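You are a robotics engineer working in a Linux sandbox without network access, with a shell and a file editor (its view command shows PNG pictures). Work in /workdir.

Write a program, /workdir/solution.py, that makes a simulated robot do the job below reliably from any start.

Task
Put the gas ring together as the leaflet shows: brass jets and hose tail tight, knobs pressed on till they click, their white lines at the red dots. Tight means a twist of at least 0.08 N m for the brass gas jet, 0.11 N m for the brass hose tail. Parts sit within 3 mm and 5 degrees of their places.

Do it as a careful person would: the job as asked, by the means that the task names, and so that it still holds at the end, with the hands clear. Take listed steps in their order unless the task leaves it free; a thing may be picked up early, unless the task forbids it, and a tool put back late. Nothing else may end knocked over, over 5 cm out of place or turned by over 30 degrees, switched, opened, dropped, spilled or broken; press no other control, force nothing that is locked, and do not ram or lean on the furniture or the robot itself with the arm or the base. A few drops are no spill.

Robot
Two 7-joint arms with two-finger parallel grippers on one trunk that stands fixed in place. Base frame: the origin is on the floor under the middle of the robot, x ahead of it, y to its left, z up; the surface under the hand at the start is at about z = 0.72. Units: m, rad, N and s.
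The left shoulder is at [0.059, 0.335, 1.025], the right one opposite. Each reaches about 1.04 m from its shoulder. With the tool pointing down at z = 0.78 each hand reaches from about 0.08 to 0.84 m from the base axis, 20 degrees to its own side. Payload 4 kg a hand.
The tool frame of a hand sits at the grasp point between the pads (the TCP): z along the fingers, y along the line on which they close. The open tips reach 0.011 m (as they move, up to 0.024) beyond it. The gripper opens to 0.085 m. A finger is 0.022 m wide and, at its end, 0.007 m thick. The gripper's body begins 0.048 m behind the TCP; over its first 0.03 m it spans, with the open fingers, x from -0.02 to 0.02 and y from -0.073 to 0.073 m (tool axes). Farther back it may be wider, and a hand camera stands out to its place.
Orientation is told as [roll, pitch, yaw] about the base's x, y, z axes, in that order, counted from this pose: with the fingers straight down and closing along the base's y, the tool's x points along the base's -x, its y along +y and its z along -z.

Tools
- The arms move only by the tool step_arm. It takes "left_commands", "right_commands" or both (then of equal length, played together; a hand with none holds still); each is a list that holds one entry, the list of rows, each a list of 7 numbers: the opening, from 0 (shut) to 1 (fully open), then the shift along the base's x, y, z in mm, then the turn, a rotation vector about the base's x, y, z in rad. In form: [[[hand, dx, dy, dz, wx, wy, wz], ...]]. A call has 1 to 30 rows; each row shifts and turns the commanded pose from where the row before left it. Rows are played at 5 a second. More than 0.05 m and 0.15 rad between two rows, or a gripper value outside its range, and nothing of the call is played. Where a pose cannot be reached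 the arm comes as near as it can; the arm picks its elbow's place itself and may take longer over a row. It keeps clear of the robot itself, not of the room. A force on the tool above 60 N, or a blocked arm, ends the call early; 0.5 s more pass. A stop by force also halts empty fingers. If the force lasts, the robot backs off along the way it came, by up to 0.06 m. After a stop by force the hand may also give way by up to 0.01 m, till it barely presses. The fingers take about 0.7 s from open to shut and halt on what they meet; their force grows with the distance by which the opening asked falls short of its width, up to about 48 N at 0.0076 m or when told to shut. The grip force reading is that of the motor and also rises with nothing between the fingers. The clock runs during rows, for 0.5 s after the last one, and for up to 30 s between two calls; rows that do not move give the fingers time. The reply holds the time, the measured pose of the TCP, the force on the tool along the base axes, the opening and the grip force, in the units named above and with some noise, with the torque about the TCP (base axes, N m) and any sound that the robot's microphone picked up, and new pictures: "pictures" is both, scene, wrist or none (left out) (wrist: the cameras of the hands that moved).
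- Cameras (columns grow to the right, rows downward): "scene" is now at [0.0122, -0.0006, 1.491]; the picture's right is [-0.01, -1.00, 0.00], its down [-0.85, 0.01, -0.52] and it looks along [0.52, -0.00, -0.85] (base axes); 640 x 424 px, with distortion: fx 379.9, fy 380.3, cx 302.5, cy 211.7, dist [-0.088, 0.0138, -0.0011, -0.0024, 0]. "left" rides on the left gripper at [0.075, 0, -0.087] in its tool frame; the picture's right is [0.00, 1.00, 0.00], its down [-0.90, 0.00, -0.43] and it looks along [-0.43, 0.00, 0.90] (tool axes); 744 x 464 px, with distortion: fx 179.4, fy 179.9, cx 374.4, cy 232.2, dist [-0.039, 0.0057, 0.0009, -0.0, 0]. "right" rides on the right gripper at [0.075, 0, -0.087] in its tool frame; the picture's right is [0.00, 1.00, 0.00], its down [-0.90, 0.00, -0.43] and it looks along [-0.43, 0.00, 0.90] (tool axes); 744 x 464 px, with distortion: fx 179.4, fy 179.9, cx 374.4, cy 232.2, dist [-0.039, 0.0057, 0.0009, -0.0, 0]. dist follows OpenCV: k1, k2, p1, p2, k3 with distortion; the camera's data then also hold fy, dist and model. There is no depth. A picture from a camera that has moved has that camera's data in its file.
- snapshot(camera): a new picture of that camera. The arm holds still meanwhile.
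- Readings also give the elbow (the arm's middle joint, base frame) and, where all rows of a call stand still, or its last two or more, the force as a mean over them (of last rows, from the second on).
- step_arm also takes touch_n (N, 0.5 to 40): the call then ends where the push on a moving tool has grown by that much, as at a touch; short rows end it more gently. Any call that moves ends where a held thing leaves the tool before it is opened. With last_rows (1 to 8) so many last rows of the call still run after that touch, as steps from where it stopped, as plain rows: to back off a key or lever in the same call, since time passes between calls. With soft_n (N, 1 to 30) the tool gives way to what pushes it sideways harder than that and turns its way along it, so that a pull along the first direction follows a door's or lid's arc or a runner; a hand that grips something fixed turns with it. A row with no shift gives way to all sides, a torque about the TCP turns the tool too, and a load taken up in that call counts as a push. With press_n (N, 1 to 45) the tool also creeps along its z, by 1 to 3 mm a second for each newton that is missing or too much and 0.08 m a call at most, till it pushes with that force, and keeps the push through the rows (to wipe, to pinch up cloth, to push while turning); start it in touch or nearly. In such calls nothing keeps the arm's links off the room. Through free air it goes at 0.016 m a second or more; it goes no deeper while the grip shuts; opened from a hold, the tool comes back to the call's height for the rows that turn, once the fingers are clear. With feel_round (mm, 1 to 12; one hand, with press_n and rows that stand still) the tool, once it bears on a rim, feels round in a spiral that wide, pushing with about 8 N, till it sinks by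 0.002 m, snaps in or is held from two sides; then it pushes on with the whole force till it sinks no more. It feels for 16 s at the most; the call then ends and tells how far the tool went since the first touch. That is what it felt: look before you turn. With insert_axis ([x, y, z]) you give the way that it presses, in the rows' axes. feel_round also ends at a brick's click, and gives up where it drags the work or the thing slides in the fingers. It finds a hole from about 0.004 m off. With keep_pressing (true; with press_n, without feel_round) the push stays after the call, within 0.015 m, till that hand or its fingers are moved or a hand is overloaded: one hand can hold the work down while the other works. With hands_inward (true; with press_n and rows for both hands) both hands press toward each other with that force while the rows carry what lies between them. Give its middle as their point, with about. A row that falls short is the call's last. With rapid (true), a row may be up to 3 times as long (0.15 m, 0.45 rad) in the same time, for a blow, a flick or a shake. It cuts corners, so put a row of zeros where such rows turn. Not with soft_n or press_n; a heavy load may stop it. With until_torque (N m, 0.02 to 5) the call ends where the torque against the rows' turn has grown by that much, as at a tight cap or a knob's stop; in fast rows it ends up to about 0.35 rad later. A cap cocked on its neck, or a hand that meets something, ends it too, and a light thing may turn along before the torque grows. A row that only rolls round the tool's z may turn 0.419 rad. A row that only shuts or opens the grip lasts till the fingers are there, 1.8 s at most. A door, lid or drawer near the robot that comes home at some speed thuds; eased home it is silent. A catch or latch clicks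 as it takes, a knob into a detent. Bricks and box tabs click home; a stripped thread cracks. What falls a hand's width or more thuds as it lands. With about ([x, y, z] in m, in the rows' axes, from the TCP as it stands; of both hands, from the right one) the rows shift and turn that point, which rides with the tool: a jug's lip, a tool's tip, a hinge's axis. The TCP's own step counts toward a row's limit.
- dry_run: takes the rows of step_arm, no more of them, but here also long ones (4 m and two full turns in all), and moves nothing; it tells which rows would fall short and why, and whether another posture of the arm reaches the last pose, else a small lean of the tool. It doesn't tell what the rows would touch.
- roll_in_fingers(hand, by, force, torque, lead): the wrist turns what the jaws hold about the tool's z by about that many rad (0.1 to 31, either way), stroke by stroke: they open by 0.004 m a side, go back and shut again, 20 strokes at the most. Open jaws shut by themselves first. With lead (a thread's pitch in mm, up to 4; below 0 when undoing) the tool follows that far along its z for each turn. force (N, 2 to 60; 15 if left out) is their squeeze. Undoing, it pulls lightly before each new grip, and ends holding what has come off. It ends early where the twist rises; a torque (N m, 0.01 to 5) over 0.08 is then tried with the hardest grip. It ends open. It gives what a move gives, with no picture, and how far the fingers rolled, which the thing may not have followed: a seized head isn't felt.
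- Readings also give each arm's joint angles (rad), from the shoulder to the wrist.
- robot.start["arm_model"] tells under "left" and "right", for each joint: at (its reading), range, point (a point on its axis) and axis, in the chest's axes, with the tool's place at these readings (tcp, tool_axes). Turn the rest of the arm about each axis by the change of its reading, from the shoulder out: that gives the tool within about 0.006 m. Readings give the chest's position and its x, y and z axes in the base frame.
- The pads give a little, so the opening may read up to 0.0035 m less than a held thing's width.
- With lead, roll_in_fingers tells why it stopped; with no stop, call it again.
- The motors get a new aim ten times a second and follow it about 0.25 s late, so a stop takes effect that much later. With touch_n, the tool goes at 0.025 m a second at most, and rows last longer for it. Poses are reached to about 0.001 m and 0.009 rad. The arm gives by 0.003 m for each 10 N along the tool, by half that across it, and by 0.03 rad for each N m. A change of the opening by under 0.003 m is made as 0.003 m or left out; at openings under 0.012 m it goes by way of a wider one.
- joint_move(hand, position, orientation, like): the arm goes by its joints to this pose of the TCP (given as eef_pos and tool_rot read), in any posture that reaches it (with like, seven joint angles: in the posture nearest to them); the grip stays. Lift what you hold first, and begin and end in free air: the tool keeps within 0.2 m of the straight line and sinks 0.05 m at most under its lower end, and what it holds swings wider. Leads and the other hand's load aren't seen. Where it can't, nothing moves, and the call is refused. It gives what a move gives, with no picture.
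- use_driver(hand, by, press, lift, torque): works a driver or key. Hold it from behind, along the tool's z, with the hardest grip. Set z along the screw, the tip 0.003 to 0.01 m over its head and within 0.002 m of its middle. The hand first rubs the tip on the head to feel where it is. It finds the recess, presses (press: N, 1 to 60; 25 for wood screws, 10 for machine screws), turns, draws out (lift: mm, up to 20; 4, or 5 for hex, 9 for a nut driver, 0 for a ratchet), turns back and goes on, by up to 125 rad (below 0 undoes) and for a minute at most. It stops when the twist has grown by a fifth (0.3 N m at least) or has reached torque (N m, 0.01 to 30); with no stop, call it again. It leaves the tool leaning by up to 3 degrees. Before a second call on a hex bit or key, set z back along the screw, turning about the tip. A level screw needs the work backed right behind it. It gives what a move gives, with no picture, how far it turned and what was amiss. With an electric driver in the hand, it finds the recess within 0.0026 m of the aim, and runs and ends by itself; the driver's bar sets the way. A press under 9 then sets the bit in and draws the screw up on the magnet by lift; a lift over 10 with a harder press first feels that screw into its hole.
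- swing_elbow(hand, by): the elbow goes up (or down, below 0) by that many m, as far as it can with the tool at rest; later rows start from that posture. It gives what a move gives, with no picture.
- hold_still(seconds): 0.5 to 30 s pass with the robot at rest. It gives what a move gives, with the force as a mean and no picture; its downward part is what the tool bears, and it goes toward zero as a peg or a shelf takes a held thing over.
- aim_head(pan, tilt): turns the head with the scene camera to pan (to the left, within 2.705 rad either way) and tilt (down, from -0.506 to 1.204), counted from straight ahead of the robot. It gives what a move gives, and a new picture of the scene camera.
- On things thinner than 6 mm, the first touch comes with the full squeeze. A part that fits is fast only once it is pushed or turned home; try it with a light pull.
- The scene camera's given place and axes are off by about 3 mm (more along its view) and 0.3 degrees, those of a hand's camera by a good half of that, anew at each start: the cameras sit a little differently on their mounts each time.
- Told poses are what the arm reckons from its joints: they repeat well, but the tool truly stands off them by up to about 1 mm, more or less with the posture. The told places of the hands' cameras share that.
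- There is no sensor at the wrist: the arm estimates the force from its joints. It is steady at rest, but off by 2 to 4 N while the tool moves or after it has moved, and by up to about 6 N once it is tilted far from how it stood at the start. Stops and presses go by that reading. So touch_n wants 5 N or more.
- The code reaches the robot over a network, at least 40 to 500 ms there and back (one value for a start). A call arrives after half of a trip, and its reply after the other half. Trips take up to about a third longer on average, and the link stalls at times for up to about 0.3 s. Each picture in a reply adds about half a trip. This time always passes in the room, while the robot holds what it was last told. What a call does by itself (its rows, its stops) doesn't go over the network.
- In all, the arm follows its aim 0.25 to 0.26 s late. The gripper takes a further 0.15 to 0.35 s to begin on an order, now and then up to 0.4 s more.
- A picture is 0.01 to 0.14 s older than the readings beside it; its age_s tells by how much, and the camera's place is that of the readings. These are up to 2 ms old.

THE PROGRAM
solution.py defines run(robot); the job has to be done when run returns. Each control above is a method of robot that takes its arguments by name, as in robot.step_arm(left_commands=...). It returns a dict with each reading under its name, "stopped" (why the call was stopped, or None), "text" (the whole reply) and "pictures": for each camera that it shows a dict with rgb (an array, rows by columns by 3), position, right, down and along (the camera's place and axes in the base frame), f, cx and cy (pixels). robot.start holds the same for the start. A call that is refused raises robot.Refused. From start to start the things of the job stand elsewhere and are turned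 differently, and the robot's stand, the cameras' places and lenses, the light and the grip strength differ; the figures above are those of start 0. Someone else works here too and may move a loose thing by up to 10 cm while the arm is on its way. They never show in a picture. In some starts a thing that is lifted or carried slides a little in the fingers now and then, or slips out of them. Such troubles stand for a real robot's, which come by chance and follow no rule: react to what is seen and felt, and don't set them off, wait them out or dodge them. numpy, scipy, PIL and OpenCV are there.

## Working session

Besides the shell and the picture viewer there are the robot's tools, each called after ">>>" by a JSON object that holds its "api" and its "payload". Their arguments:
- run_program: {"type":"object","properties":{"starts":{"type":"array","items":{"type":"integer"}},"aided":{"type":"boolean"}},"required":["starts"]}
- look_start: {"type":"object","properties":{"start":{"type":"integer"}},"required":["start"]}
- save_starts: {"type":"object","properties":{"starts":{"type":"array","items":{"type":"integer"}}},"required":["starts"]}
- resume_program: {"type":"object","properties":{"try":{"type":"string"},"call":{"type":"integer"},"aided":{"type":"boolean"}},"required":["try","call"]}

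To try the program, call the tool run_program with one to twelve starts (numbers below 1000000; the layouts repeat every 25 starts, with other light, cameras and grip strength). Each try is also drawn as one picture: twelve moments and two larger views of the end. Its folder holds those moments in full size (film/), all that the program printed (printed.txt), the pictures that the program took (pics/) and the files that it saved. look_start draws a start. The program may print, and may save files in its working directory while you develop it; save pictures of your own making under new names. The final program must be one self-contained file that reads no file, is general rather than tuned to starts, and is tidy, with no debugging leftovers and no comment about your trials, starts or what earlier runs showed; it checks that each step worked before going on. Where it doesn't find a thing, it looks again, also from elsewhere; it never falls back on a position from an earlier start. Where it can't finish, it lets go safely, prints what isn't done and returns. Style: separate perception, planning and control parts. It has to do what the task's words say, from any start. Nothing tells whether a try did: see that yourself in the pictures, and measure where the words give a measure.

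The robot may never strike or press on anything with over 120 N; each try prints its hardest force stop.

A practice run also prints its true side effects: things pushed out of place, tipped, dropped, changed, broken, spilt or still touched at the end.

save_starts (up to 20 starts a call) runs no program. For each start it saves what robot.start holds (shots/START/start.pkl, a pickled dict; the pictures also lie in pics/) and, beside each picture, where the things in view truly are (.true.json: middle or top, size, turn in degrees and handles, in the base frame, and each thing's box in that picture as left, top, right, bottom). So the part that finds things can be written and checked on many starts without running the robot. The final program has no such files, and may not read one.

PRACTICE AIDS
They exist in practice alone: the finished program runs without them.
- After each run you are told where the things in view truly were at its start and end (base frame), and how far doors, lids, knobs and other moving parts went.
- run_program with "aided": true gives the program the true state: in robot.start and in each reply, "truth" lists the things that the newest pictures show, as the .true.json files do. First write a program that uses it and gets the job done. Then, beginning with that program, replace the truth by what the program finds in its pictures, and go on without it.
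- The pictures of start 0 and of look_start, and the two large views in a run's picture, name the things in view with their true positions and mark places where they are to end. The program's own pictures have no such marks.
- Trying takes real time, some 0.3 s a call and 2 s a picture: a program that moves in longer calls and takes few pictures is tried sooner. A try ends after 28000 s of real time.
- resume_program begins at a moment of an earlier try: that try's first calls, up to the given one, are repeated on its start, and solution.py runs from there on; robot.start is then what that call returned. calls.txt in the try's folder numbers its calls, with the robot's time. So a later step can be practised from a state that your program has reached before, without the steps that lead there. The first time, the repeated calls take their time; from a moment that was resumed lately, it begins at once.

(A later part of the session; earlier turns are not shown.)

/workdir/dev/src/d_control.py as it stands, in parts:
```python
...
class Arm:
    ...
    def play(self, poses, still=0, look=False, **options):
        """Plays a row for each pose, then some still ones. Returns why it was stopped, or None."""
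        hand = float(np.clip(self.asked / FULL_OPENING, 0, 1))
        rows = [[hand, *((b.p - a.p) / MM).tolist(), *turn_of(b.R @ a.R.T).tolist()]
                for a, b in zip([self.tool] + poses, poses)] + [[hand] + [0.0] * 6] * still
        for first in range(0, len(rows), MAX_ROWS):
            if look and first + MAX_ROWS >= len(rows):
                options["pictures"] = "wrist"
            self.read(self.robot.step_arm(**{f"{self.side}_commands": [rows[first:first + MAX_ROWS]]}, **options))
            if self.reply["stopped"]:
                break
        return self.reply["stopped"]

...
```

```bash
cd /workdir && awk -F'[][ ]' '$2>=44 && $2<=165' runs/012_start2/log.txt | sed -E "s/'(left|right)_commands'/n/; s/step_arm //; s/ q \[[^]]*\]//" | cut -c1-210
```

```text
[44 142]     {n: 4, 'touch_n': 5} [773.9  42.2 812.6] [0.002, 0.337, 2.881] F [1.2, -0.1, 0.3] T [0.15, 0.2, -0.02] o 0.0215 42.0 !stopped in row 4 (left hand): the force on the tool changed by as much as was a
[45 144]     {n: 4, 'touch_n': 5} [774.4  41.9 812.6] [-0.003, 0.327, 2.88] F [1.6, 0.2, 1.1] T [0.09, 0.17, -0.02] o 0.0215 41.9 !stopped in row 4 (left hand): the force on the tool changed by as much as was a
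[46 153]     {n: 2, 'press_n': 8, 'feel_round': 3, 'insert_axis': [0, 0, -1]} [772.1  43.7 807.6] [0.009, 0.333, 2.875] F [2.7, 1.0, 0.1] T [-0.13, 0.38, -0.11] o 0.0215 41.7 !stopped in row 2 (left hand): it s
[46 153] set_down high by -0.8
[47 154]     {n: 1} [772.1  43.7 807.6] [0.01, 0.333, 2.875] F [2.8, 0.7, -0.8] T [-0.15, 0.37, -0.13] o 0.0307 0.1  
[48 156]     {n: 2} [753.5  49.4 863.7] [0.01, 0.333, 2.875] F [1.9, 0.4, 0.1] T [-0.3, 0.3, -0.06] o 0.0307 0.0  
[49 158]     {n: 5, 'pictures': 'wrist'} [744.  124.5 841.9] [0.012, 0.106, 2.874] F [2.0, 0.2, -1.1] T [-0.06, 0.31, -0.09] o 0.0307 0.0  
[50 160]     {n: 6, 'pictures': 'wrist'} [704.   -9.3 841.4] [0.018, 0.152, 2.875] F [2.0, 0.1, 0.4] T [-0.14, 0.35, -0.14] o 0.0307 0.1  
[50 160] inspect True [34, 35] hose tail [773.1  43.1 798.2] tilt 0 yaw -45 score 0.71 TRUE err [0.1 0.1 0.2] tilt 0 z [0.78, 0.816]
[50 160] sits_on hose tail True [-2.   0.7  0. ]
[50 160] stroke ('left', 28, 90)
[51 163]     {n: 9} [744.8  24.9 854.9] [0.0, 0.485, -2.618] F [1.2, -0.1, 0.6] T [0.05, 0.26, 0.11] o 0.0348 0.0  
[52 166]     {n: 5, 'touch_n': 9} [765.3  36.7 811.4] [0.005, 0.492, -2.616] F [0.8, 0.3, 0.8] T [-0.07, 0.23, -0.12] o 0.0348 0.1  
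[53 167]     {n: 3, 'touch_n': 8} [769.1  39.9 801.8] [0.002, 0.492, -2.625] F [1.1, -0.1, 0.0] T [0.04, 0.2, -0.06] o 0.0348 0.1  
[54 169]     {n: 1} [769.   40.4 802.3] [-0.003, 0.484, -2.627] F [0.9, 0.7, 1.0] T [0.24, 0.36, 0.06] o 0.0215 42.0  
[55 173]     {n: 14} [771.2  47.9 802.1] [-0.002, 0.485, 2.086] F [-5.7, 4.5, 3.4] T [-0.11, 0.01, -0.2] o 0.0215 42.0  
[56 174]     {n: 1} [771.2  47.8 802.2] [-0.003, 0.487, 2.088] F [1.1, 0.1, -1.5] T [-0.13, -0.02, -0.12] o 0.0278 0.0  
[57 178]     {n: 12} [771.5  38.3 800.5] [-0.002, 0.49, -2.625] F [1.7, -0.9, 2.0] T [0.04, 0.5, 0.05] o 0.0278 0.4  
[58 179]     {n: 1} [770.3  41.1 799. ] [-0.007, 0.49, -2.621] F [-1.9, 2.0, 1.9] T [0.22, 0.47, 0.05] o 0.0211 41.8  
[59 183]     {n: 14} [772.   46.5 798.9] [0.002, 0.484, 2.093] F [-6.1, 4.4, 5.1] T [0.04, 0.19, -0.16] o 0.0211 41.6  
[60 185]     {n: 1} [772.   46.5 798.9] [0.002, 0.485, 2.092] F [2.3, 0.1, 0.6] T [-0.1, 0.21, -0.17] o 0.0278 0.1  
[61 188]     {n: 12} [771.2  37.9 800.3] [-0.007, 0.499, -2.625] F [1.1, 2.6, 0.9] T [-0.03, 0.34, 0.02] o 0.0281 1.0  
[62 189]     {n: 1} [771.1  41.5 800.3] [-0.009, 0.494, -2.622] F [-3.7, 5.9, 2.4] T [0.04, 0.31, -0.02] o 0.0211 41.9  
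[63 193]     {n: 14} [772.5  45.9 800. ] [0.0, 0.487, 2.093] F [-10.5, 6.6, 5.0] T [0.08, 0.03, -0.09] o 0.0211 41.7  
[64 195]     {n: 1} [772.5  45.9 800.1] [0.0, 0.488, 2.093] F [0.0, -0.1, -0.2] T [-0.13, -0.2, -0.09] o 0.0278 0.0  
[65 198]     {n: 12} [772.2  37.8 800.6] [-0.004, 0.501, -2.617] F [2.1, 4.6, 0.2] T [-0.03, 0.5, 0.14] o 0.0281 1.7  
[66 200]     {n: 1} [770.8  41.  800.9] [-0.012, 0.504, -2.618] F [-3.2, 7.5, 3.4] T [0.05, 0.56, 0.17] o 0.0211 42.2  
[67 203]     {n: 14} [772.2  45.9 801.1] [-0.002, 0.483, 2.099] F [-7.7, 8.6, 8.1] T [-0.06, 0.4, -0.17] o 0.0211 42.1  
[68 205]     {n: 1} [772.2  46.  801. ] [-0.002, 0.484, 2.101] F [1.8, 0.7, 0.9] T [-0.16, 0.27, -0.12] o 0.0278 0.1  
[69 209]     {n: 12} [772.7  38.1 799.3] [-0.005, 0.508, -2.623] F [0.3, 4.7, 1.2] T [-0.02, 0.26, 0.07] o 0.0281 1.7  
[70 210]     {n: 1} [771.1  41.2 799.5] [-0.012, 0.501, -2.625] F [-3.7, 7.9, 3.2] T [0.26, 0.44, 0.24] o 0.0215 41.3  
[71 214]     {n: 14} [772.5  45.4 799.2] [-0.002, 0.494, 2.086] F [-6.2, 9.0, 6.2] T [-0.09, 0.29, -0.15] o 0.0215 41.5  
[72 216]     {n: 1} [772.4  45.4 799.1] [-0.002, 0.494, 2.088] F [2.1, 0.6, -0.5] T [-0.19, 0.19, -0.15] o 0.0281 0.0  
[73 219]     {n: 12} [772.2  37.8 800.1] [-0.005, 0.501, -2.623] F [1.3, 5.0, 0.8] T [0.13, 0.42, -0.01] o 0.0285 2.3  
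[74 220]     {n: 1} [770.4  40.8 800.3] [-0.009, 0.501, -2.621] F [-4.3, 7.7, 2.8] T [0.25, 0.46, 0.07] o 0.0218 41.9  
[75 224]     {n: 14} [772.4  46.  800.1] [0.002, 0.484, 2.089] F [-9.4, 9.7, 6.5] T [0.14, 0.2, -0.02] o 0.0218 42.3  
[76 226]     {n: 1} [772.4  46.  800.2] [0.002, 0.483, 2.092] F [1.2, -0.3, -0.3] T [-0.02, 0.04, -0.05] o 0.0278 0.1  
[77 229]     {n: 12} [772.2  37.4 800. ] [-0.005, 0.506, -2.618] F [0.3, 4.1, 1.6] T [0.08, 0.4, 0.04] o 0.0281 2.4  
[78 231]     {n: 1} [770.3  40.7 800.2] [-0.007, 0.506, -2.616] F [-2.4, 7.8, 4.4] T [0.03, 0.68, 0.21] o 0.0215 42.0  
[79 234]     {n: 14} [771.9  46.1 800.2] [-0.002, 0.491, 2.094] F [-8.6, 9.0, 7.5] T [0.18, 0.19, -0.08] o 0.0211 41.3  
[80 236]     {n: 1} [771.9  46.1 800.2] [-0.002, 0.491, 2.096] F [1.9, -1.1, 0.7] T [0.06, 0.13, -0.06] o 0.0278 0.0  
[81 239]     {n: 12} [772.3  37.7 799.4] [-0.005, 0.504, -2.627] F [0.2, 5.3, 1.3] T [-0.02, 0.48, 0.07] o 0.0285 3.1  
[82 241]     {n: 1} [770.4  40.5 799.5] [-0.009, 0.503, -2.622] F [-7.5, 9.4, 3.7] T [0.02, 0.42, 0.17] o 0.0215 42.2  
[83 244]     {n: 14} [772.7  45.4 799.1] [0.003, 0.489, 2.091] F [-7.1, 9.6, 6.8] T [0.01, 0.24, -0.07] o 0.0211 41.6  
[84 247]     {n: 1} [772.7  45.4 799.1] [0.005, 0.489, 2.092] F [1.2, 0.2, 0.1] T [-0.1, -0.02, -0.04] o 0.0278 0.0  
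[85 250]     {n: 12} [771.6  37.2 799.8] [-0.005, 0.506, -2.625] F [0.4, 5.3, 0.0] T [0.01, 0.33, 0.03] o 0.0285 2.2  
[86 251]     {n: 1} [769.8  40.3 800. ] [-0.012, 0.497, -2.625] F [-3.4, 7.4, 1.8] T [0.22, 0.55, 0.19] o 0.0215 41.6  
[87 255]     {n: 14} [772.   46.5 799.9] [-0.005, 0.487, 2.089] F [-9.5, 9.7, 7.0] T [0.17, 0.1, -0.19] o 0.0215 41.4  
[88 257]     {n: 1} [771.9  46.5 799.9] [-0.005, 0.487, 2.091] F [1.1, -0.1, -0.2] T [-0.01, -0.01, -0.19] o 0.0281 0.0  
[89 260]     {n: 12} [772.   37.6 799.7] [-0.002, 0.506, -2.627] F [0.1, 5.0, -1.3] T [0.07, 0.12, -0.04] o 0.0289 2.3  
[90 262]     {n: 1} [769.8  40.  800.2] [-0.007, 0.503, -2.62] F [-7.1, 8.2, 2.7] T [0.16, 0.23, 0.06] o 0.0215 41.5  
[91 266]     {n: 14} [772.5  45.9 799.9] [0.004, 0.49, 2.093] F [-6.7, 8.1, 6.6] T [0.0, 0.28, 0.15] o 0.0215 41.4  
[91 266] screw True
[92 268]     {n: 1} [772.5  46.  799.9] [0.004, 0.49, 2.095] F [0.9, 0.0, 0.6] T [-0.1, 0.07, 0.16] o 0.0311 0.0  
[93 269]     {n: 2} [759.6  65.1 850.1] [-0.002, 0.502, 2.082] F [2.0, -1.7, -1.4] T [0.16, 0.22, -0.02] o 0.0311 0.0  
[93 269] ===== left gas jet
[93 269] plan gas jet ('left', 0, 0, 'seat')
[94 272]     {n: 12, 'pictures': 'wrist'} [516.2  89.2 816.2] [0.0, 0.002, 2.682] F [0.6, 1.0, -1.0] T [-0.15, 0.04, -0.01] o 0.0311 0.1  
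[94 272] confirm view 36 gas jet [516.4  88.2 739.2] tilt 0 yaw 1 score 0.64 TRUE err [ 0.4 -0.8  0.2] tilt 0 z [0.73, 0.748] moved [ 0.2 -0.8  0. ]
[95 275]     {n: 5, 'touch_n': 9} [516.   88.1 766.7] [0.003, -0.002, 2.642] F [2.9, 0.2, -0.5] T [-0.02, 0.37, 0.07] o 0.0311 0.0  
[96 277]     {n: 3, 'touch_n': 8} [516.9  87.5 757.6] [0.003, -0.002, 2.642] F [2.2, -0.6, -0.2] T [0.09, 0.33, 0.05] o 0.0311 0.0  
[97 278]     {n: 1} [516.9  87.5 757.5] [0.002, -0.002, 2.634] F [1.7, -0.6, 0.0] T [0.1, 0.22, 0.06] o 0.0189 41.3  
[98 279]     {n: 1} [517.4  88.  777.3] [0.004, -0.002, 2.634] F [1.4, 0.4, -0.6] T [0.01, 0.28, 0.01] o 0.0189 41.4  
[99 282]     {n: 10, 'pictures': 'wrist'} [717.1 139.2 840.2] [-0.007, 0.002, 2.884] F [1.2, 0.2, -1.3] T [0.06, 0.22, -0.01] o 0.0189 41.5  
[99 282] see_load view 37 shift [ 10.2   0.  -12.2] turn [ -0.  -29.4   0. ] score 0.63 expected: TRUE err [ 0.5  0.5 -0.1] tilt 0 z [0.813, 0.831]
[100 284]     {n: 2, 'touch_n': 8} [718.3 139.9 824.3] [0.005, -0.003, 2.874] F [0.6, 1.1, 0.3] T [-0.17, 0.04, -0.01] o 0.0189 41.5  
[101 286]     {n: 5, 'touch_n': 5} [717.9 139.5 816.4] [-0.003, -0.005, 2.875] F [1.6, 1.9, 0.3] T [-0.24, 0.16, 0.06] o 0.0189 41.7 !stopped in row 5 (left hand): the force on the tool changed by as much as wa
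[102 287]     {n: 1, 'touch_n': 5} [718.  139.6 816.4] [-0.002, -0.005, 2.883] F [-0.2, 3.7, 3.2] T [-0.23, 0.22, 0.03] o 0.0189 41.7  
[102 287] set_down high by -0.1
[103 288]     {n: 1} [717.9 139.6 816.4] [-0.002, -0.005, 2.883] F [1.5, 1.7, 0.2] T [-0.21, 0.19, 0.04] o 0.0281 0.1  
[104 290]     {n: 2} [717.8 138.6 874.5] [-0.002, -0.005, 2.883] F [0.7, 1.0, -0.5] T [-0.12, 0.15, -0.05] o 0.0281 0.0  
[105 292]     {n: 6, 'pictures': 'wrist'} [655.8  83.9 848.5] [0.003, 0.004, 2.878] F [1.5, 0.9, -0.8] T [-0.16, 0.17, 0.01] o 0.0281 0.2  
[106 294]     {n: 6, 'pictures': 'wrist'} [692.1 219.4 847.7] [-0.004, 0.0, 2.885] F [2.5, 0.3, -0.3] T [-0.03, 0.5, -0.11] o 0.0281 0.0  
[106 294] inspect True [38, 39] gas jet [717.3 139.7 798.2] tilt 0 yaw 14 score 0.67 TRUE err [ 0.3 -0.3  0.2] tilt 0 z [0.789, 0.807]
[106 294] sits_on left gas jet True [0.  0.2 0. ]
[106 294] stroke ('left', 0, 180)
[107 298]     {n: 13} [717.4 138.8 873.1] [0.002, -0.003, -1.833] F [1.7, 1.3, -1.3] T [-0.23, 0.29, -0.15] o 0.0318 0.1  
[108 301]     {n: 6, 'touch_n': 9} [717.1 138.9 822.4] [0.002, -0.003, -1.834] F [2.1, 0.9, -1.0] T [-0.12, 0.23, -0.03] o 0.0318 0.0  
[109 302]     {n: 3, 'touch_n': 8} [717.1 139.4 812.9] [-0.002, 0.005, -1.833] F [1.4, 0.5, -0.6] T [-0.11, 0.17, -0.08] o 0.0318 0.1  
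[110 304]     {n: 1} [717.5 139.3 813.4] [0.0, 0.005, -1.833] F [2.5, 0.3, 0.2] T [-0.16, 0.11, -0.08] o 0.0189 41.9  
[111 310]     {n: 25} [717.8 140.2 812.7] [-0.002, 0.003, 1.302] F [0.7, 0.0, 4.1] T [0.08, 0.06, 0.04] o 0.0189 42.4  
[112 311]     {n: 1} [717.7 140.3 812.6] [-0.002, 0.003, 1.3] F [1.2, -0.2, 0.1] T [0.05, 0.04, 0.01] o 0.0248 0.0  
[113 317]     {n: 23} [717. 138. 811.] [0.002, 0.002, -1.826] F [1.8, 0.0, -0.3] T [0.16, 0.41, -0.08] o 0.0248 0.1  
[114 318]     {n: 1} [717.3 138.8 811.1] [0.003, 0.002, -1.829] F [3.9, -0.7, -0.6] T [0.13, 0.32, -0.1] o 0.0189 41.4  
[115 324]     {n: 25} [718.1 140.9 810.8] [-0.004, 0.005, 1.309] F [3.5, 0.6, 2.4] T [0.13, 0.18, -0.01] o 0.0189 42.0  
[116 326]     {n: 1} [717.2 141.  808.5] [0.003, 0.009, 1.309] F [1.5, 0.3, -0.5] T [0.08, 0.17, 0.1] o 0.0248 0.0  
[117 332]     {n: 23} [717.3 138.6 812.7] [0.0, -0.007, -1.831] F [1.4, 1.9, -0.3] T [-0.28, 0.2, -0.07] o 0.0248 0.1  
[118 333]     {n: 1} [717.5 139.5 812.7] [0.002, -0.007, -1.834] F [4.1, 0.8, 0.8] T [-0.21, 0.27, -0.08] o 0.0189 42.5  
[119 339]     {n: 25} [717.7 140.1 812.4] [-0.002, -0.007, 1.306] F [2.9, 2.5, 3.0] T [-0.01, 0.35, -0.16] o 0.0189 42.2  
[120 340]     {n: 1} [717.3 139.2 810.6] [0.0, -0.007, 1.309] F [1.4, 0.2, -0.4] T [0.04, 0.19, -0.18] o 0.0248 0.1  
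[121 346]     {n: 23} [716.8 139.  812.8] [0.0, -0.004, -1.831] F [1.7, 0.0, 0.3] T [-0.09, 0.12, -0.16] o 0.0248 0.0  
[122 347]     {n: 1} [717.7 139.7 812.4] [0.0, 0.002, -1.832] F [4.6, 0.3, 0.1] T [-0.18, 0.16, -0.15] o 0.0189 41.5  
[123 353]     {n: 25} [717.6 139.8 811.9] [-0.008, -0.004, 1.306] F [5.0, 2.0, 1.0] T [-0.1, 0.0, -0.04] o 0.0189 42.0  
[124 355]     {n: 1} [717.4 139.8 812. ] [-0.008, -0.005, 1.304] F [2.0, 0.6, -0.7] T [-0.15, 0.2, -0.01] o 0.0248 0.1  
[125 361]     {n: 23} [716.2 139.  811.4] [0.01, 0.005, -1.831] F [1.1, 1.1, -1.5] T [-0.06, 0.18, 0.2] o 0.0248 0.0  
[126 362]     {n: 1} [717.4 138.9 811. ] [0.012, 0.005, -1.834] F [3.8, 0.3, -1.9] T [-0.09, 0.15, 0.17] o 0.0189 41.3  
[127 368]     {n: 25} [718.  141.1 810.5] [-0.002, 0.007, 1.306] F [5.8, 0.1, 0.2] T [0.01, 0.11, -0.09] o 0.0189 41.5  
[128 370]     {n: 1} [715.7 140.4 809.2] [0.007, 0.01, 1.306] F [1.8, 1.1, -0.8] T [-0.14, 0.11, -0.06] o 0.0248 0.2  
[129 375]     {n: 23} [716.8 138.7 812.5] [-0.001, -0.003, -1.831] F [0.9, -0.1, -0.7] T [-0.02, 0.23, -0.09] o 0.0248 0.0  
[130 377]     {n: 1} [717.3 138.8 812.6] [0.001, -0.003, -1.833] F [2.7, -0.6, -0.8] T [-0.01, 0.24, -0.11] o 0.0189 41.5  
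[131 383]     {n: 25} [717.5 140.7 812.1] [-0.007, -0.003, 1.312] F [3.4, 0.4, 1.7] T [-0.04, 0.25, 0.16] o 0.0189 41.8  
[131 383] screw True
[132 384]     {n: 1} [716.8 140.8 810.1] [0.002, 0.0, 1.312] F [1.9, 1.4, -1.4] T [-0.25, 0.38, -0.12] o 0.0281 0.0  
[133 385]     {n: 2} [717.2 140.8 870.5] [0.002, 0.0, 1.312] F [1.7, 1.0, -0.2] T [-0.17, 0.09, -0.04] o 0.0281 0.0  
[133 385] ===== right gas jet
[133 385] plan gas jet ('right', 10, 10, 'seat')
[134 389]     {n: 11} [400.2 360.  980.2] [-0.003, -0.004, 1.74] F [0.7, 0.2, 0.9] T [-0.07, 0.02, -0.16] o 0.0278 0.0  
[135 394]     {n: 20, 'pictures': 'wrist'} [ 532.6 -102.9  816.2] [-0.002, 0.173, 2.129] F [-1.2, 0.4, 0.1] T [-0.13, -0.23, 0.13] o 0.0318 0.0  
[135 394] confirm view 40 gas jet [ 539.1 -113.   739.2] tilt 0 yaw 1 score 0.62 TRUE err [ 0.1 -1.   0.2] tilt 0 z [0.73, 0.748] moved [ 0.5 -0.5  0. ]
[136 397]     {n: 5, 'touch_n': 9} [ 537.5 -110.9  768.2] [0.004, 0.18, 2.113] F [-0.8, 0.5, 0.2] T [-0.02, -0.12, 0.08] o 0.0318 0.2  
[137 398]     {n: 3, 'touch_n': 8} [ 538.4 -111.3  759.1] [-0.002, 0.173, 2.105] F [-1.5, 0.5, -2.1] T [-0.04, -0.29, 0.08] o 0.0318 0.1  
[138 400]     {n: 1} [ 538.3 -111.4  759.3] [-0.002, 0.173, 2.105] F [-1.6, 0.5, -1.4] T [-0.05, -0.31, 0.08] o 0.0189 41.7  
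[139 401]     {n: 2} [ 538.6 -111.7  805.1] [0.0, 0.171, 2.105] F [-0.2, -1.8, -1.4] T [0.31, 0.01, 0.04] o 0.0189 41.7  
[140 405]     {n: 16, 'pictures': 'wrist'} [715.1 -55.2 843.3] [-0.002, 0.175, -2.616] F [-1.5, 1.0, -0.3] T [-0.14, -0.18, -0.1] o 0.0189 41.7  
[140 405] see_load view 41 shift [  9.5   0.  -12. ] turn [  0. -19.  -0.] score 0.46 expected: TRUE err [ 0.7 -0.5  0.2] tilt 1 z [0.814, 0.832]
[141 407]     {n: 2, 'touch_n': 8} [714.7 -54.9 824.9] [-0.003, 0.171, -2.625] F [-1.9, -0.6, 0.2] T [0.12, -0.31, -0.02] o 0.0189 41.6  
[142 409]     {n: 5, 'touch_n': 5} [716.2 -55.6 818.3] [-0.003, 0.171, -2.618] F [-1.0, -0.9, 1.3] T [0.11, -0.17, -0.05] o 0.0189 41.7 !stopped in row 5 (right hand): the force on the tool changed by as much a
[143 410]     {n: 2, 'touch_n': 5} [716.  -55.5 818.3] [0.005, 0.178, -2.62] F [-0.7, -2.1, 4.4] T [-0.05, -0.29, 0.0] o 0.0189 42.1  
[143 410] set_down high by -0.0
[144 412]     {n: 1} [714.6 -54.4 816.1] [0.005, 0.178, -2.62] F [-0.6, -0.6, 0.2] T [0.12, -0.11, 0.07] o 0.0281 0.1  
[145 413]     {n: 2} [705.1 -59.8 875.1] [0.005, 0.18, -2.622] F [-1.7, -0.1, -0.1] T [-0.08, -0.16, -0.18] o 0.0281 0.0  
[146 415]     {n: 5, 'pictures': 'wrist'} [644.1 -16.2 849.1] [-0.001, -0.004, -2.623] F [-1.9, 0.0, 2.1] T [0.07, -0.24, 0.05] o 0.0281 0.0  
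[147 417]     {n: 6, 'pictures': 'wrist'} [ 712.9 -137.8  848.6] [-0.001, -0.004, -2.623] F [0.7, 0.0, -0.5] T [0.07, 0.07, 0.12] o 0.0281 0.1  
[147 417] inspect True [42, 43] gas jet [717.5 -55.1 798.2] tilt 0 yaw 92 score 0.62 TRUE err [ 0.5 -1.1  0.2] tilt 0 z [0.789, 0.807]
[147 417] sits_on right gas jet True [ 0.6 -0.6  0. ]
[147 417] stroke ('right', 10, 90)
[148 419]     {n: 7} [713.5 -68.  873.9] [0.002, 0.176, -1.834] F [0.0, -1.1, -0.9] T [0.22, 0.06, 0.02] o 0.0318 0.0  
[149 422]     {n: 6, 'touch_n': 9} [714.9 -59.4 822.9] [0.0, 0.176, -1.838] F [0.2, -0.9, -0.6] T [0.06, 0.06, 0.08] o 0.0318 0.0  
[150 424]     {n: 3, 'touch_n': 8} [714.7 -58.3 814.7] [0.0, 0.177, -1.829] F [-0.8, 0.0, 1.2] T [-0.03, -0.06, 0.05] o 0.0318 0.0  
[151 425]     {n: 1} [716.3 -58.9 815.3] [0.003, 0.176, -1.831] F [1.5, 0.2, 0.1] T [0.01, -0.15, 0.01] o 0.0185 42.4  
[152 429]     {n: 14} [713.2 -53.4 815. ] [-0.002, 0.183, 2.878] F [2.5, -2.4, 3.3] T [0.12, -0.15, 0.03] o 0.0185 42.0  
[153 430]     {n: 1} [711.  -52.8 813.2] [0.0, 0.178, 2.882] F [-0.3, 0.0, 0.1] T [-0.08, -0.01, 0.06] o 0.0252 0.0  
[154 434]     {n: 12} [715.4 -58.9 813.7] [0.004, 0.169, -1.834] F [-0.8, -1.2, -1.2] T [0.18, -0.04, -0.11] o 0.0252 0.1  
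[155 435]     {n: 1} [716.1 -58.9 813.4] [0.003, 0.169, -1.838] F [0.9, -1.1, 0.3] T [0.16, -0.13, -0.12] o 0.0185 41.7  
[156 439]     {n: 14} [713.1 -53.2 813.3] [0.004, 0.178, 2.88] F [2.7, -1.2, 2.3] T [-0.08, -0.07, 0.02] o 0.0185 41.7  
[157 441]     {n: 1} [713.  -53.2 813.2] [0.004, 0.178, 2.88] F [0.1, -0.6, 0.1] T [0.08, -0.1, 0.04] o 0.0252 0.0  
[158 444]     {n: 12} [714.5 -58.4 811.9] [-0.002, 0.169, -1.836] F [-1.5, -0.8, 0.1] T [0.16, -0.12, -0.02] o 0.0252 0.0  
[159 446]     {n: 1} [716.1 -58.9 812.5] [0.003, 0.171, -1.838] F [2.6, -1.3, 0.2] T [0.26, -0.13, 0.02] o 0.0185 42.4  
[160 449]     {n: 14} [713.  -53.5 812.2] [-0.004, 0.178, 2.875] F [4.7, -0.2, 0.7] T [0.06, -0.25, 0.16] o 0.0185 41.4  
[160 449] screw True
[161 451]     {n: 1} [712.9 -53.5 812. ] [-0.004, 0.178, 2.873] F [-0.5, -0.5, -0.3] T [0.08, -0.13, 0.13] o 0.0281 0.2  
[162 452]     {n: 2} [699.8 -50.3 868.9] [0.0, 0.169, 2.875] F [0.2, -0.6, -1.1] T [0.05, 0.01, -0.02] o 0.0281 0.1  
[162 452] ===== left knob
[162 452] plan knob ('left', 0, 0, 'seat')
[163 456]     {n: 12} [ 399.6 -318.6  981.2] [0.0, 0.004, -1.742] F [0.8, -1.7, -0.3] T [0.32, 0.2, 0.0] o 0.0281 0.1  
[164 459]     {n: 13, 'pictures': 'wrist'} [520.3 190.6 817.7] [-0.002, 0.0, -3.065] F [0.8, 0.2, 1.0] T [-0.06, 0.28, -0.04] o 0.0455 0.1  
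[164 459] confirm view 44 knob [520.4 189.5 740.2] tilt 0 yaw 154 score 0.52 TRUE err [ 0.4 -0.5  0.2] tilt 0 z [0.73, 0.75] spinerr -1 moved [ 0.2 -0.5  0. ]
[165 462]     {n: 6, 'touch_n': 9} [519.5 189.9 767. ] [0.005, -0.003, -3.082] F [1.3, 0.8, 0.0] T [-0.12, 0.16, 0.12] o 0.0455 0.1  
```

```bash
cd /workdir && grep -n heard runs/012_start2/log.txt | cut -c1-60,300-600; awk -F'[][ ]' '$2>=166 && $2<=184' runs/012_start2/log.txt | sed -E "s/'(left|right)_commands'/n/; s/step_arm //; s/ q \[[^]]*\]//" | cut -c1-260; grep -h -i -B3 -A3 "snap'\|heard" runs/00[6-9]*/printed.txt | cut -c1-250 | head -60
```

```text
[166 464]     {n: 3, 'touch_n': 8} [521.  188.8 756.7] [-0.002, -0.002, -3.082] F [2.4, 0.8, 0.5] T [-0.2, 0.3, 0.06] o 0.0455 0.0  
[167 466]     {n: 1} [521.2 188.8 757.2] [-0.002, 0.0, -3.082] F [2.3, 0.7, 0.7] T [-0.21, 0.29, 0.05] o 0.0329 42.2  
[168 467]     {n: 1} [521.2 189.1 777.3] [-0.002, 0.0, -3.082] F [0.7, 0.5, -0.1] T [-0.07, -0.05, 0.05] o 0.0329 41.9  
[169 470]     {n: 13, 'pictures': 'wrist'} [618.1  90.6 830.7] [-0.002, 0.005, 2.098] F [-0.4, 0.0, -0.1] T [-0.07, -0.08, -0.17] o 0.0329 42.0  
[169 470] see_load view 45 shift [ 10.3  -0.  -11.6] turn [  0.  -31.1   0. ] score 0.44 expected: TRUE err [ 0.8  0.2 -0.3] tilt 0 z [0.803, 0.824] spinerr -2
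[170 472]     {n: 2, 'touch_n': 8} [619.2  90.5 815.4] [-0.005, -0.002, 2.089] F [0.8, 0.4, 1.6] T [-0.12, 0.05, -0.14] o 0.0329 41.7  
[171 474]     {n: 6, 'touch_n': 5} [618.5  90.9 804.1] [0.007, 0.002, 2.089] F [2.4, 0.9, -0.2] T [-0.22, 0.42, -0.06] o 0.0329 41.9  
[171 474] set_down high by -2.1
[172 475]     {n: 1} [618.5  90.9 804.6] [0.007, 0.002, 2.089] F [2.0, 0.8, 0.0] T [-0.22, 0.4, -0.05] o 0.0414 0.1  
[173 477]     {n: 2} [618.5  91.1 864.7] [0.007, 0.002, 2.089] F [0.6, 0.2, -1.2] T [-0.09, -0.03, -0.12] o 0.0414 0.0  
[174 479]     {n: 6, 'pictures': 'wrist'} [656.8 165.5 836.4] [-0.003, -0.003, 2.089] F [0.7, -1.0, 0.4] T [0.07, -0.02, -0.01] o 0.0414 0.1  
[175 481]     {n: 8, 'pictures': 'wrist'} [534.4  95.8 837.2] [0.0, -0.003, 2.089] F [1.7, 1.4, -0.7] T [-0.17, 0.26, -0.07] o 0.0414 0.0  
[175 481] inspect True [46, 47] knob [617.6  91.2 786.2] tilt 1 yaw 92 score 0.55 TRUE err [-0.4  0.2  0.2] tilt 0 z [0.776, 0.796] spinerr 1
[175 481] sits_on left knob False [ 0.1  0.7 -3. ]
[175 481] plan knob ('left', 1, 0, 'seat')
[176 484]     {n: 7, 'pictures': 'wrist'} [618.6  90.5 858.4] [0.003, -0.016, 2.65] F [1.4, 1.1, -2.4] T [-0.28, 0.22, -0.07] o 0.0455 0.1  
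[176 484] confirm view 48 knob [617.6  91.2 786.1] tilt 1 yaw 92 score 0.54 TRUE err [-0.4  0.2  0.1] tilt 0 z [0.776, 0.796] spinerr 1 moved [ 0.  -0.1 -0.1]
[177 487]     {n: 5, 'touch_n': 9} [618.4  91.2 808.5] [0.003, -0.017, 2.65] F [2.2, 0.4, -0.1] T [-0.08, 0.3, -0.12] o 0.0455 0.1  
[178 489]     {n: 3, 'touch_n': 8} [618.5  91.  798.8] [0.004, -0.017, 2.658] F [1.5, 1.8, -1.1] T [-0.24, 0.15, -0.06] o 0.0455 0.1  
[179 490]     {n: 1} [618.4  90.9 798.6] [0.004, -0.017, 2.658] F [1.6, 1.6, -1.1] T [-0.22, 0.15, -0.06] o 0.0329 42.0  
[180 492]     {n: 1} [617.5  91.1 828.1] [0.004, -0.017, 2.658] F [1.3, -0.2, -0.5] T [0.1, 0.11, -0.04] o 0.0329 42.2  
[181 493]     {n: 5, 'pictures': 'wrist'} [619.6  91.  829.1] [-0.007, -0.004, 2.618] F [2.0, -0.3, -0.3] T [0.05, 0.28, -0.07] o 0.0329 41.5  
[181 493] see_load view 49 shift [ 3.9  0.  -3.7] turn [ -0.  -18.9   0. ] score 0.49 expected: TRUE err [ 0.1  0.4 -0.4] tilt 1 z [0.807, 0.827] spinerr 1
[182 495]     {n: 2, 'touch_n': 8} [618.2  90.7 809.8] [0.0, 0.002, 2.609] F [2.2, 0.0, -1.3] T [0.03, 0.24, 0.0] o 0.0329 41.7  
[183 497]     {n: 6, 'touch_n': 5} [618.9  91.2 800. ] [0.002, 0.0, 2.618] F [0.3, 1.8, -0.7] T [-0.27, 0.1, -0.09] o 0.0329 42.0  
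[183 497] set_down high by -1.7
[184 499]     {n: 1} [619.   91.2 799.9] [0.002, 0.0, 2.618] F [0.9, 1.6, -0.7] T [-0.3, 0.07, -0.08] o 0.0414 0.1  
    gas ring knob [0.618, 0.091, 0.786] yaw -91.0 tilt 4 [0.775, 0.797]
0.7894 [0.6189 0.0907 0.8013] [-3.5, 5.3, 16.5] 
0.7874 [0.619  0.0908 0.8011] [-4.5, 5.8, 19.1] 
0.7854 [0.6185 0.0914 0.8005] [-5.9, 6.5, 21.6] ['heard: snap']
0.7834 [0.6186 0.0914 0.8005] [-8.0, 8.0, 25.0] 
0.7814 [0.6189 0.0912 0.7994] [-8.1, 8.0, 26.5] 
0.7794 [0.6195 0.0912 0.7982] [-7.2, 7.8, 27.6] 
0.7774 [0.6203 0.0911 0.7956] [-5.9, 7.8, 25.5] 
0.7965 [0.6217 0.0909 0.7965] [0.1, 1.4, 1.2] ['heard: pop', 'stopped in row 1 (left hand): the force on the tool passed its limit at 60 N (the readings are from after the stop); the commanded pose is now the measured one']
0.7945 [0.6216 0.0909 0.7964] [0.1, 1.3, 4.3] 
0.7925 [0.6217 0.0909 0.7964] [-0.9, 1.9, 7.2] 
0.7905 [0.6217 0.0908 0.7963] [-2.0, 2.5, 10.3] 
```

```bash
cd /workdir && cat runs/012_start2/printed.txt | head; ls runs/012_start2/pics | head -8; ls -la --time-style=full-iso runs/012_start2/pics | awk '{print $7, $9}' | sed -n '4,200p' | awk 'NR%12==0'; ls -la --time-style=full-iso runs/011_start*/ | grep -v pics | head -40; cat dev/P.py
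```

```text
Stopped, because the left knob won't go in its place. Not fitted: left knob, right knob, left drip ring, right drip ring, left burner throat, right burner throat, left large flame crown, right small flame crown, left large burner cap, right small burner cap, left pan support, right pan support
[272 674] end; cpu 34
000_left.json
000_left.png
000_right.json
000_right.png
000_scene.json
000_scene.png
004_right.json
004_right.png
00:00:00.000000000 007_right.png
00:00:00.000000000 017_left.png
00:00:00.000000000 026_left.png
00:00:00.000000000 034_left.png
00:00:00.000000000 044_right.png
00:00:00.000000000 068_left.png
00:00:00.000000000 170_right.png
00:00:00.000000000 212_left.png
00:00:00.000000000 227_left.png
00:00:00.000000000 251_left.png
00:00:00.000000000 266_left.png
00:00:00.000000000 289_left.png
00:00:00.000000000 304_left.png
runs/011_start0/:
total 35824
drwxr-xr-x  4 agent agent     4096 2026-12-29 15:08:33.714683561 +0000 .
drwxr-xr-x 15 agent agent     4096 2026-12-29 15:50:29.766775520 +0000 ..
-rw-r--r--  1 agent agent     1249 1970-01-01 00:00:00.000000000 +0000 calls.txt
drwxr-xr-x  2 agent agent     4096 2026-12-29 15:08:33.690683560 +0000 film
-rw-r--r--  1 agent agent  1746642 1970-01-01 00:00:00.000000000 +0000 film.png
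-rw-r--r--  1 agent agent 34900310 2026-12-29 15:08:27.074683318 +0000 log.pkl
-rw-r--r--  1 agent agent        0 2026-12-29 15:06:31.191914302 +0000 printed.txt
-rw-r--r--  1 agent agent     6495 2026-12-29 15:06:30.901289730 +0000 solution.py

runs/011_start17/:
total 35844
drwxr-xr-x  4 agent agent     4096 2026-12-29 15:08:22.142683138 +0000 .
drwxr-xr-x 15 agent agent     4096 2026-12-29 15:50:29.766775520 +0000 ..
-rw-r--r--  1 agent agent     1242 1970-01-01 00:00:00.000000000 +0000 calls.txt
drwxr-xr-x  2 agent agent     4096 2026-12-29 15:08:22.110683136 +0000 film
-rw-r--r--  1 agent agent  1768495 1970-01-01 00:00:00.000000000 +0000 film.png
-rw-r--r--  1 agent agent 34900304 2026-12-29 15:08:15.810682906 +0000 log.pkl
-rw-r--r--  1 agent agent      529 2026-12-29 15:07:49.806681956 +0000 printed.txt
-rw-r--r--  1 agent agent     6495 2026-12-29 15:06:31.238213840 +0000 solution.py

runs/011_start19/:
total 35888
drwxr-xr-x  4 agent agent     4096 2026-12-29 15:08:35.626683630 +0000 .
drwxr-xr-x 15 agent agent     4096 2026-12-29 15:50:29.766775520 +0000 ..
-rw-r--r--  1 agent agent     1249 1970-01-01 00:00:00.000000000 +0000 calls.txt
drwxr-xr-x  2 agent agent     4096 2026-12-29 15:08:35.606683630 +0000 film
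-rw-r--r--  1 agent agent  1808685 1970-01-01 00:00:00.000000000 +0000 film.png
-rw-r--r--  1 agent agent 34900304 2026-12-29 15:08:29.054683390 +0000 log.pkl
-rw-r--r--  1 agent agent      707 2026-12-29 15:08:00.726682355 +0000 printed.txt
-rw-r--r--  1 agent agent     6495 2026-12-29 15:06:31.131798806 +0000 solution.py

runs/011_start4/:
total 35980
drwxr-xr-x  4 agent agent     4096 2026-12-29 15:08:37.298683692 +0000 .
drwxr-xr-x 15 agent agent     4096 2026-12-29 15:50:29.766775520 +0000 ..
-rw-r--r--  1 agent agent     1246 1970-01-01 00:00:00.000000000 +0000 calls.txt
drwxr-xr-x  2 agent agent     4096 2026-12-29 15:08:37.278683691 +0000 film
-rw-r--r--  1 agent agent  1905203 1970-01-01 00:00:00.000000000 +0000 film.png
# dev helpers on top of the sources
import sys,pickle,time,glob,os; sys.path.insert(0,'/workdir/dev')
for f in sorted(glob.glob('/workdir/dev/src/*.py')): exec(compile(open(f).read(),f,'exec'))
import util
np.set_printoptions(precision=2,suppress=True,linewidth=200)
def mkview(e,mount=np.zeros(6),bias=np.zeros(3)):
    h=e['hand']; r=e['read']
    if h=='scene': v=View(e['pic'])
    else: v=View(e['pic'],Pose(np.array(r[h+'_eef_pos'])-bias,Rotation.from_euler('xyz',r[h+'_tool_rot']).as_matrix()@TOOL_DOWN),r[h+'_opening'],mount)
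    v.tag=e['tag']; v.side=h; v.rgb=e['pic']['rgb']; return v
def shape_of(t): return ([s for s in INVENTORY if s.name in t['name']] or [None])[0]
def load(path,verbose=False):
    L=pickle.load(open(path,'rb')); T={}
    for e in L:
        for t in e['truth'] or []:
            if 'size' in t: T[(t['name'],tuple(t['centre']))]=t
    V=[mkview(e) for e in L]; st=find_stove([v for v in V if v.tag=='survey0'],.772); cal={}
    for h in SIDES: cal[h]=calibrate([v for v in V if v.side==h and v.tag=='cal'],st)
    if verbose: print('stove',st.p*1000,[(h,c[0]*1000,c[1].p*1000,round(np.degrees(c[1].yaw),2)) for h,c in cal.items()])
    st=cal['left'][1]
    V=[mkview(e,cal[e['hand']][0],cal[e['hand']][1].p-st.p) if e['hand'] in cal else mkview(e) for e in L]
    board=Body(BOARD,st@upright([-.038,0,-STOVE_HEIGHT])); ter=Terrain(st.p[2]-STOVE_HEIGHT-BOARD_HEIGHT,[board]+stove_bodies(st))
    return V,[t for t in T.values() if shape_of(t)],st,ter,T
def cam(s):
    c=util.Cam.__new__(util.Cam); c.p=s.pose.p; c.R=s.pose.R.T; c.K=np.array([[s.focal[0],0,s.centre[0]],[0,s.focal[1],s.centre[1]],[0,0,1]]); c.D=s.lens; c.rgb=getattr(s,'rgb',None)
    if c.rgb is None: c.rgb=np.clip(s.colour-10,0,255).astype(np.uint8)
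    return c
def overlay(b,v,ter=None,px=200,pad=.008,txt=None):
    im,pr=util.view(cam(v),b.middle,b.shape.size+pad,px,gam=.8); P,n,outer=outline(b.shape,b.pose,v,ter)
    util.draw(im,pr(P[outer]),(0,255,0)); util.draw(im,pr(P[~outer]),(255,0,255))
    if txt: cv2.putText(im,txt,(2,12),0,.42,(255,255,255))
    return im
```

```bash
cd /workdir && grep -l heard runs/00*/printed.txt; for f in $(grep -l heard runs/00*/printed.txt); do echo == $f; grep -n -B14 -A12 "heard" $f | cut -c1-200; done | head -120
```

```text
runs/007_start2/printed.txt
== runs/007_start2/printed.txt
40-    gas ring knob [0.622, 0.093, 0.79] yaw -71.0 tilt 31 [0.773, 0.807]
41-0.331 -0.08 [0.6213 0.0921 0.8075] [-3.1, 5.9, 22.0] 
42-0.29 -0.06 [0.6214 0.0919 0.8074] [-2.7, 5.9, 22.0] 
43-0.26 -0.08 [0.6213 0.0917 0.8073] [-2.4, 5.5, 21.3] 
44-0.222 -0.02 [0.6214 0.0919 0.8073] [-2.2, 5.3, 20.8] 
45-0.192 -0.03 [0.6213 0.0919 0.8072] [-3.1, 5.6, 20.6] 
46-0.153 0.03 [0.6211 0.0917 0.807 ] [-2.4, 5.5, 20.0] 
47-0.117 0.01 [0.6209 0.0916 0.8068] [-2.3, 5.6, 21.3] 
48-0.076 0.01 [0.62  0.091 0.806] [-2.6, 5.7, 21.2] 
49-0.045 0.06 [0.62   0.0909 0.805 ] [-3.6, 6.6, 19.5] 
50-0.009 0.03 [0.619  0.0907 0.8013] [-4.1, 5.8, 15.0] 
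51-    gas ring knob [0.618, 0.091, 0.786] yaw -91.0 tilt 4 [0.775, 0.797]
52-0.7894 [0.6189 0.0907 0.8013] [-3.5, 5.3, 16.5] 
53-0.7874 [0.619  0.0908 0.8011] [-4.5, 5.8, 19.1] 
54:0.7854 [0.6185 0.0914 0.8005] [-5.9, 6.5, 21.6] ['heard: snap']
55-0.7834 [0.6186 0.0914 0.8005] [-8.0, 8.0, 25.0] 
56-0.7814 [0.6189 0.0912 0.7994] [-8.1, 8.0, 26.5] 
57-0.7794 [0.6195 0.0912 0.7982] [-7.2, 7.8, 27.6] 
58-0.7774 [0.6203 0.0911 0.7956] [-5.9, 7.8, 25.5] 
59:0.7965 [0.6217 0.0909 0.7965] [0.1, 1.4, 1.2] ['heard: pop', 'stopped in row 1 (left hand): the force on the tool passed its limit at 60 N (the readings are from after the stop); the commanded pose
60-0.7945 [0.6216 0.0909 0.7964] [0.1, 1.3, 4.3] 
61-0.7925 [0.6217 0.0909 0.7964] [-0.9, 1.9, 7.2] 
62-0.7905 [0.6217 0.0908 0.7963] [-2.0, 2.5, 10.3] 
63-0.7885 [0.6218 0.0908 0.7963] [-3.0, 3.1, 13.4] 
64-    gas ring knob [0.619, 0.091, 0.786] yaw -92.0 tilt 0 [0.776, 0.796]
65-end t 215.4 p [0.6218, 0.0908, 0.7963] r [-0.002, -0.005, 0.007] F [-3.0, 3.1, 13.4] T [0.11, 0.4, -0.04] o 0.0329 41.8 J4/7 1.161 2.421 ['stops so far: 1, the hardest at 60 N']
66-    gas ring knob [0.618, 0.091, 0.786] yaw -92.0 tilt 0 [0.776, 0.796]
```

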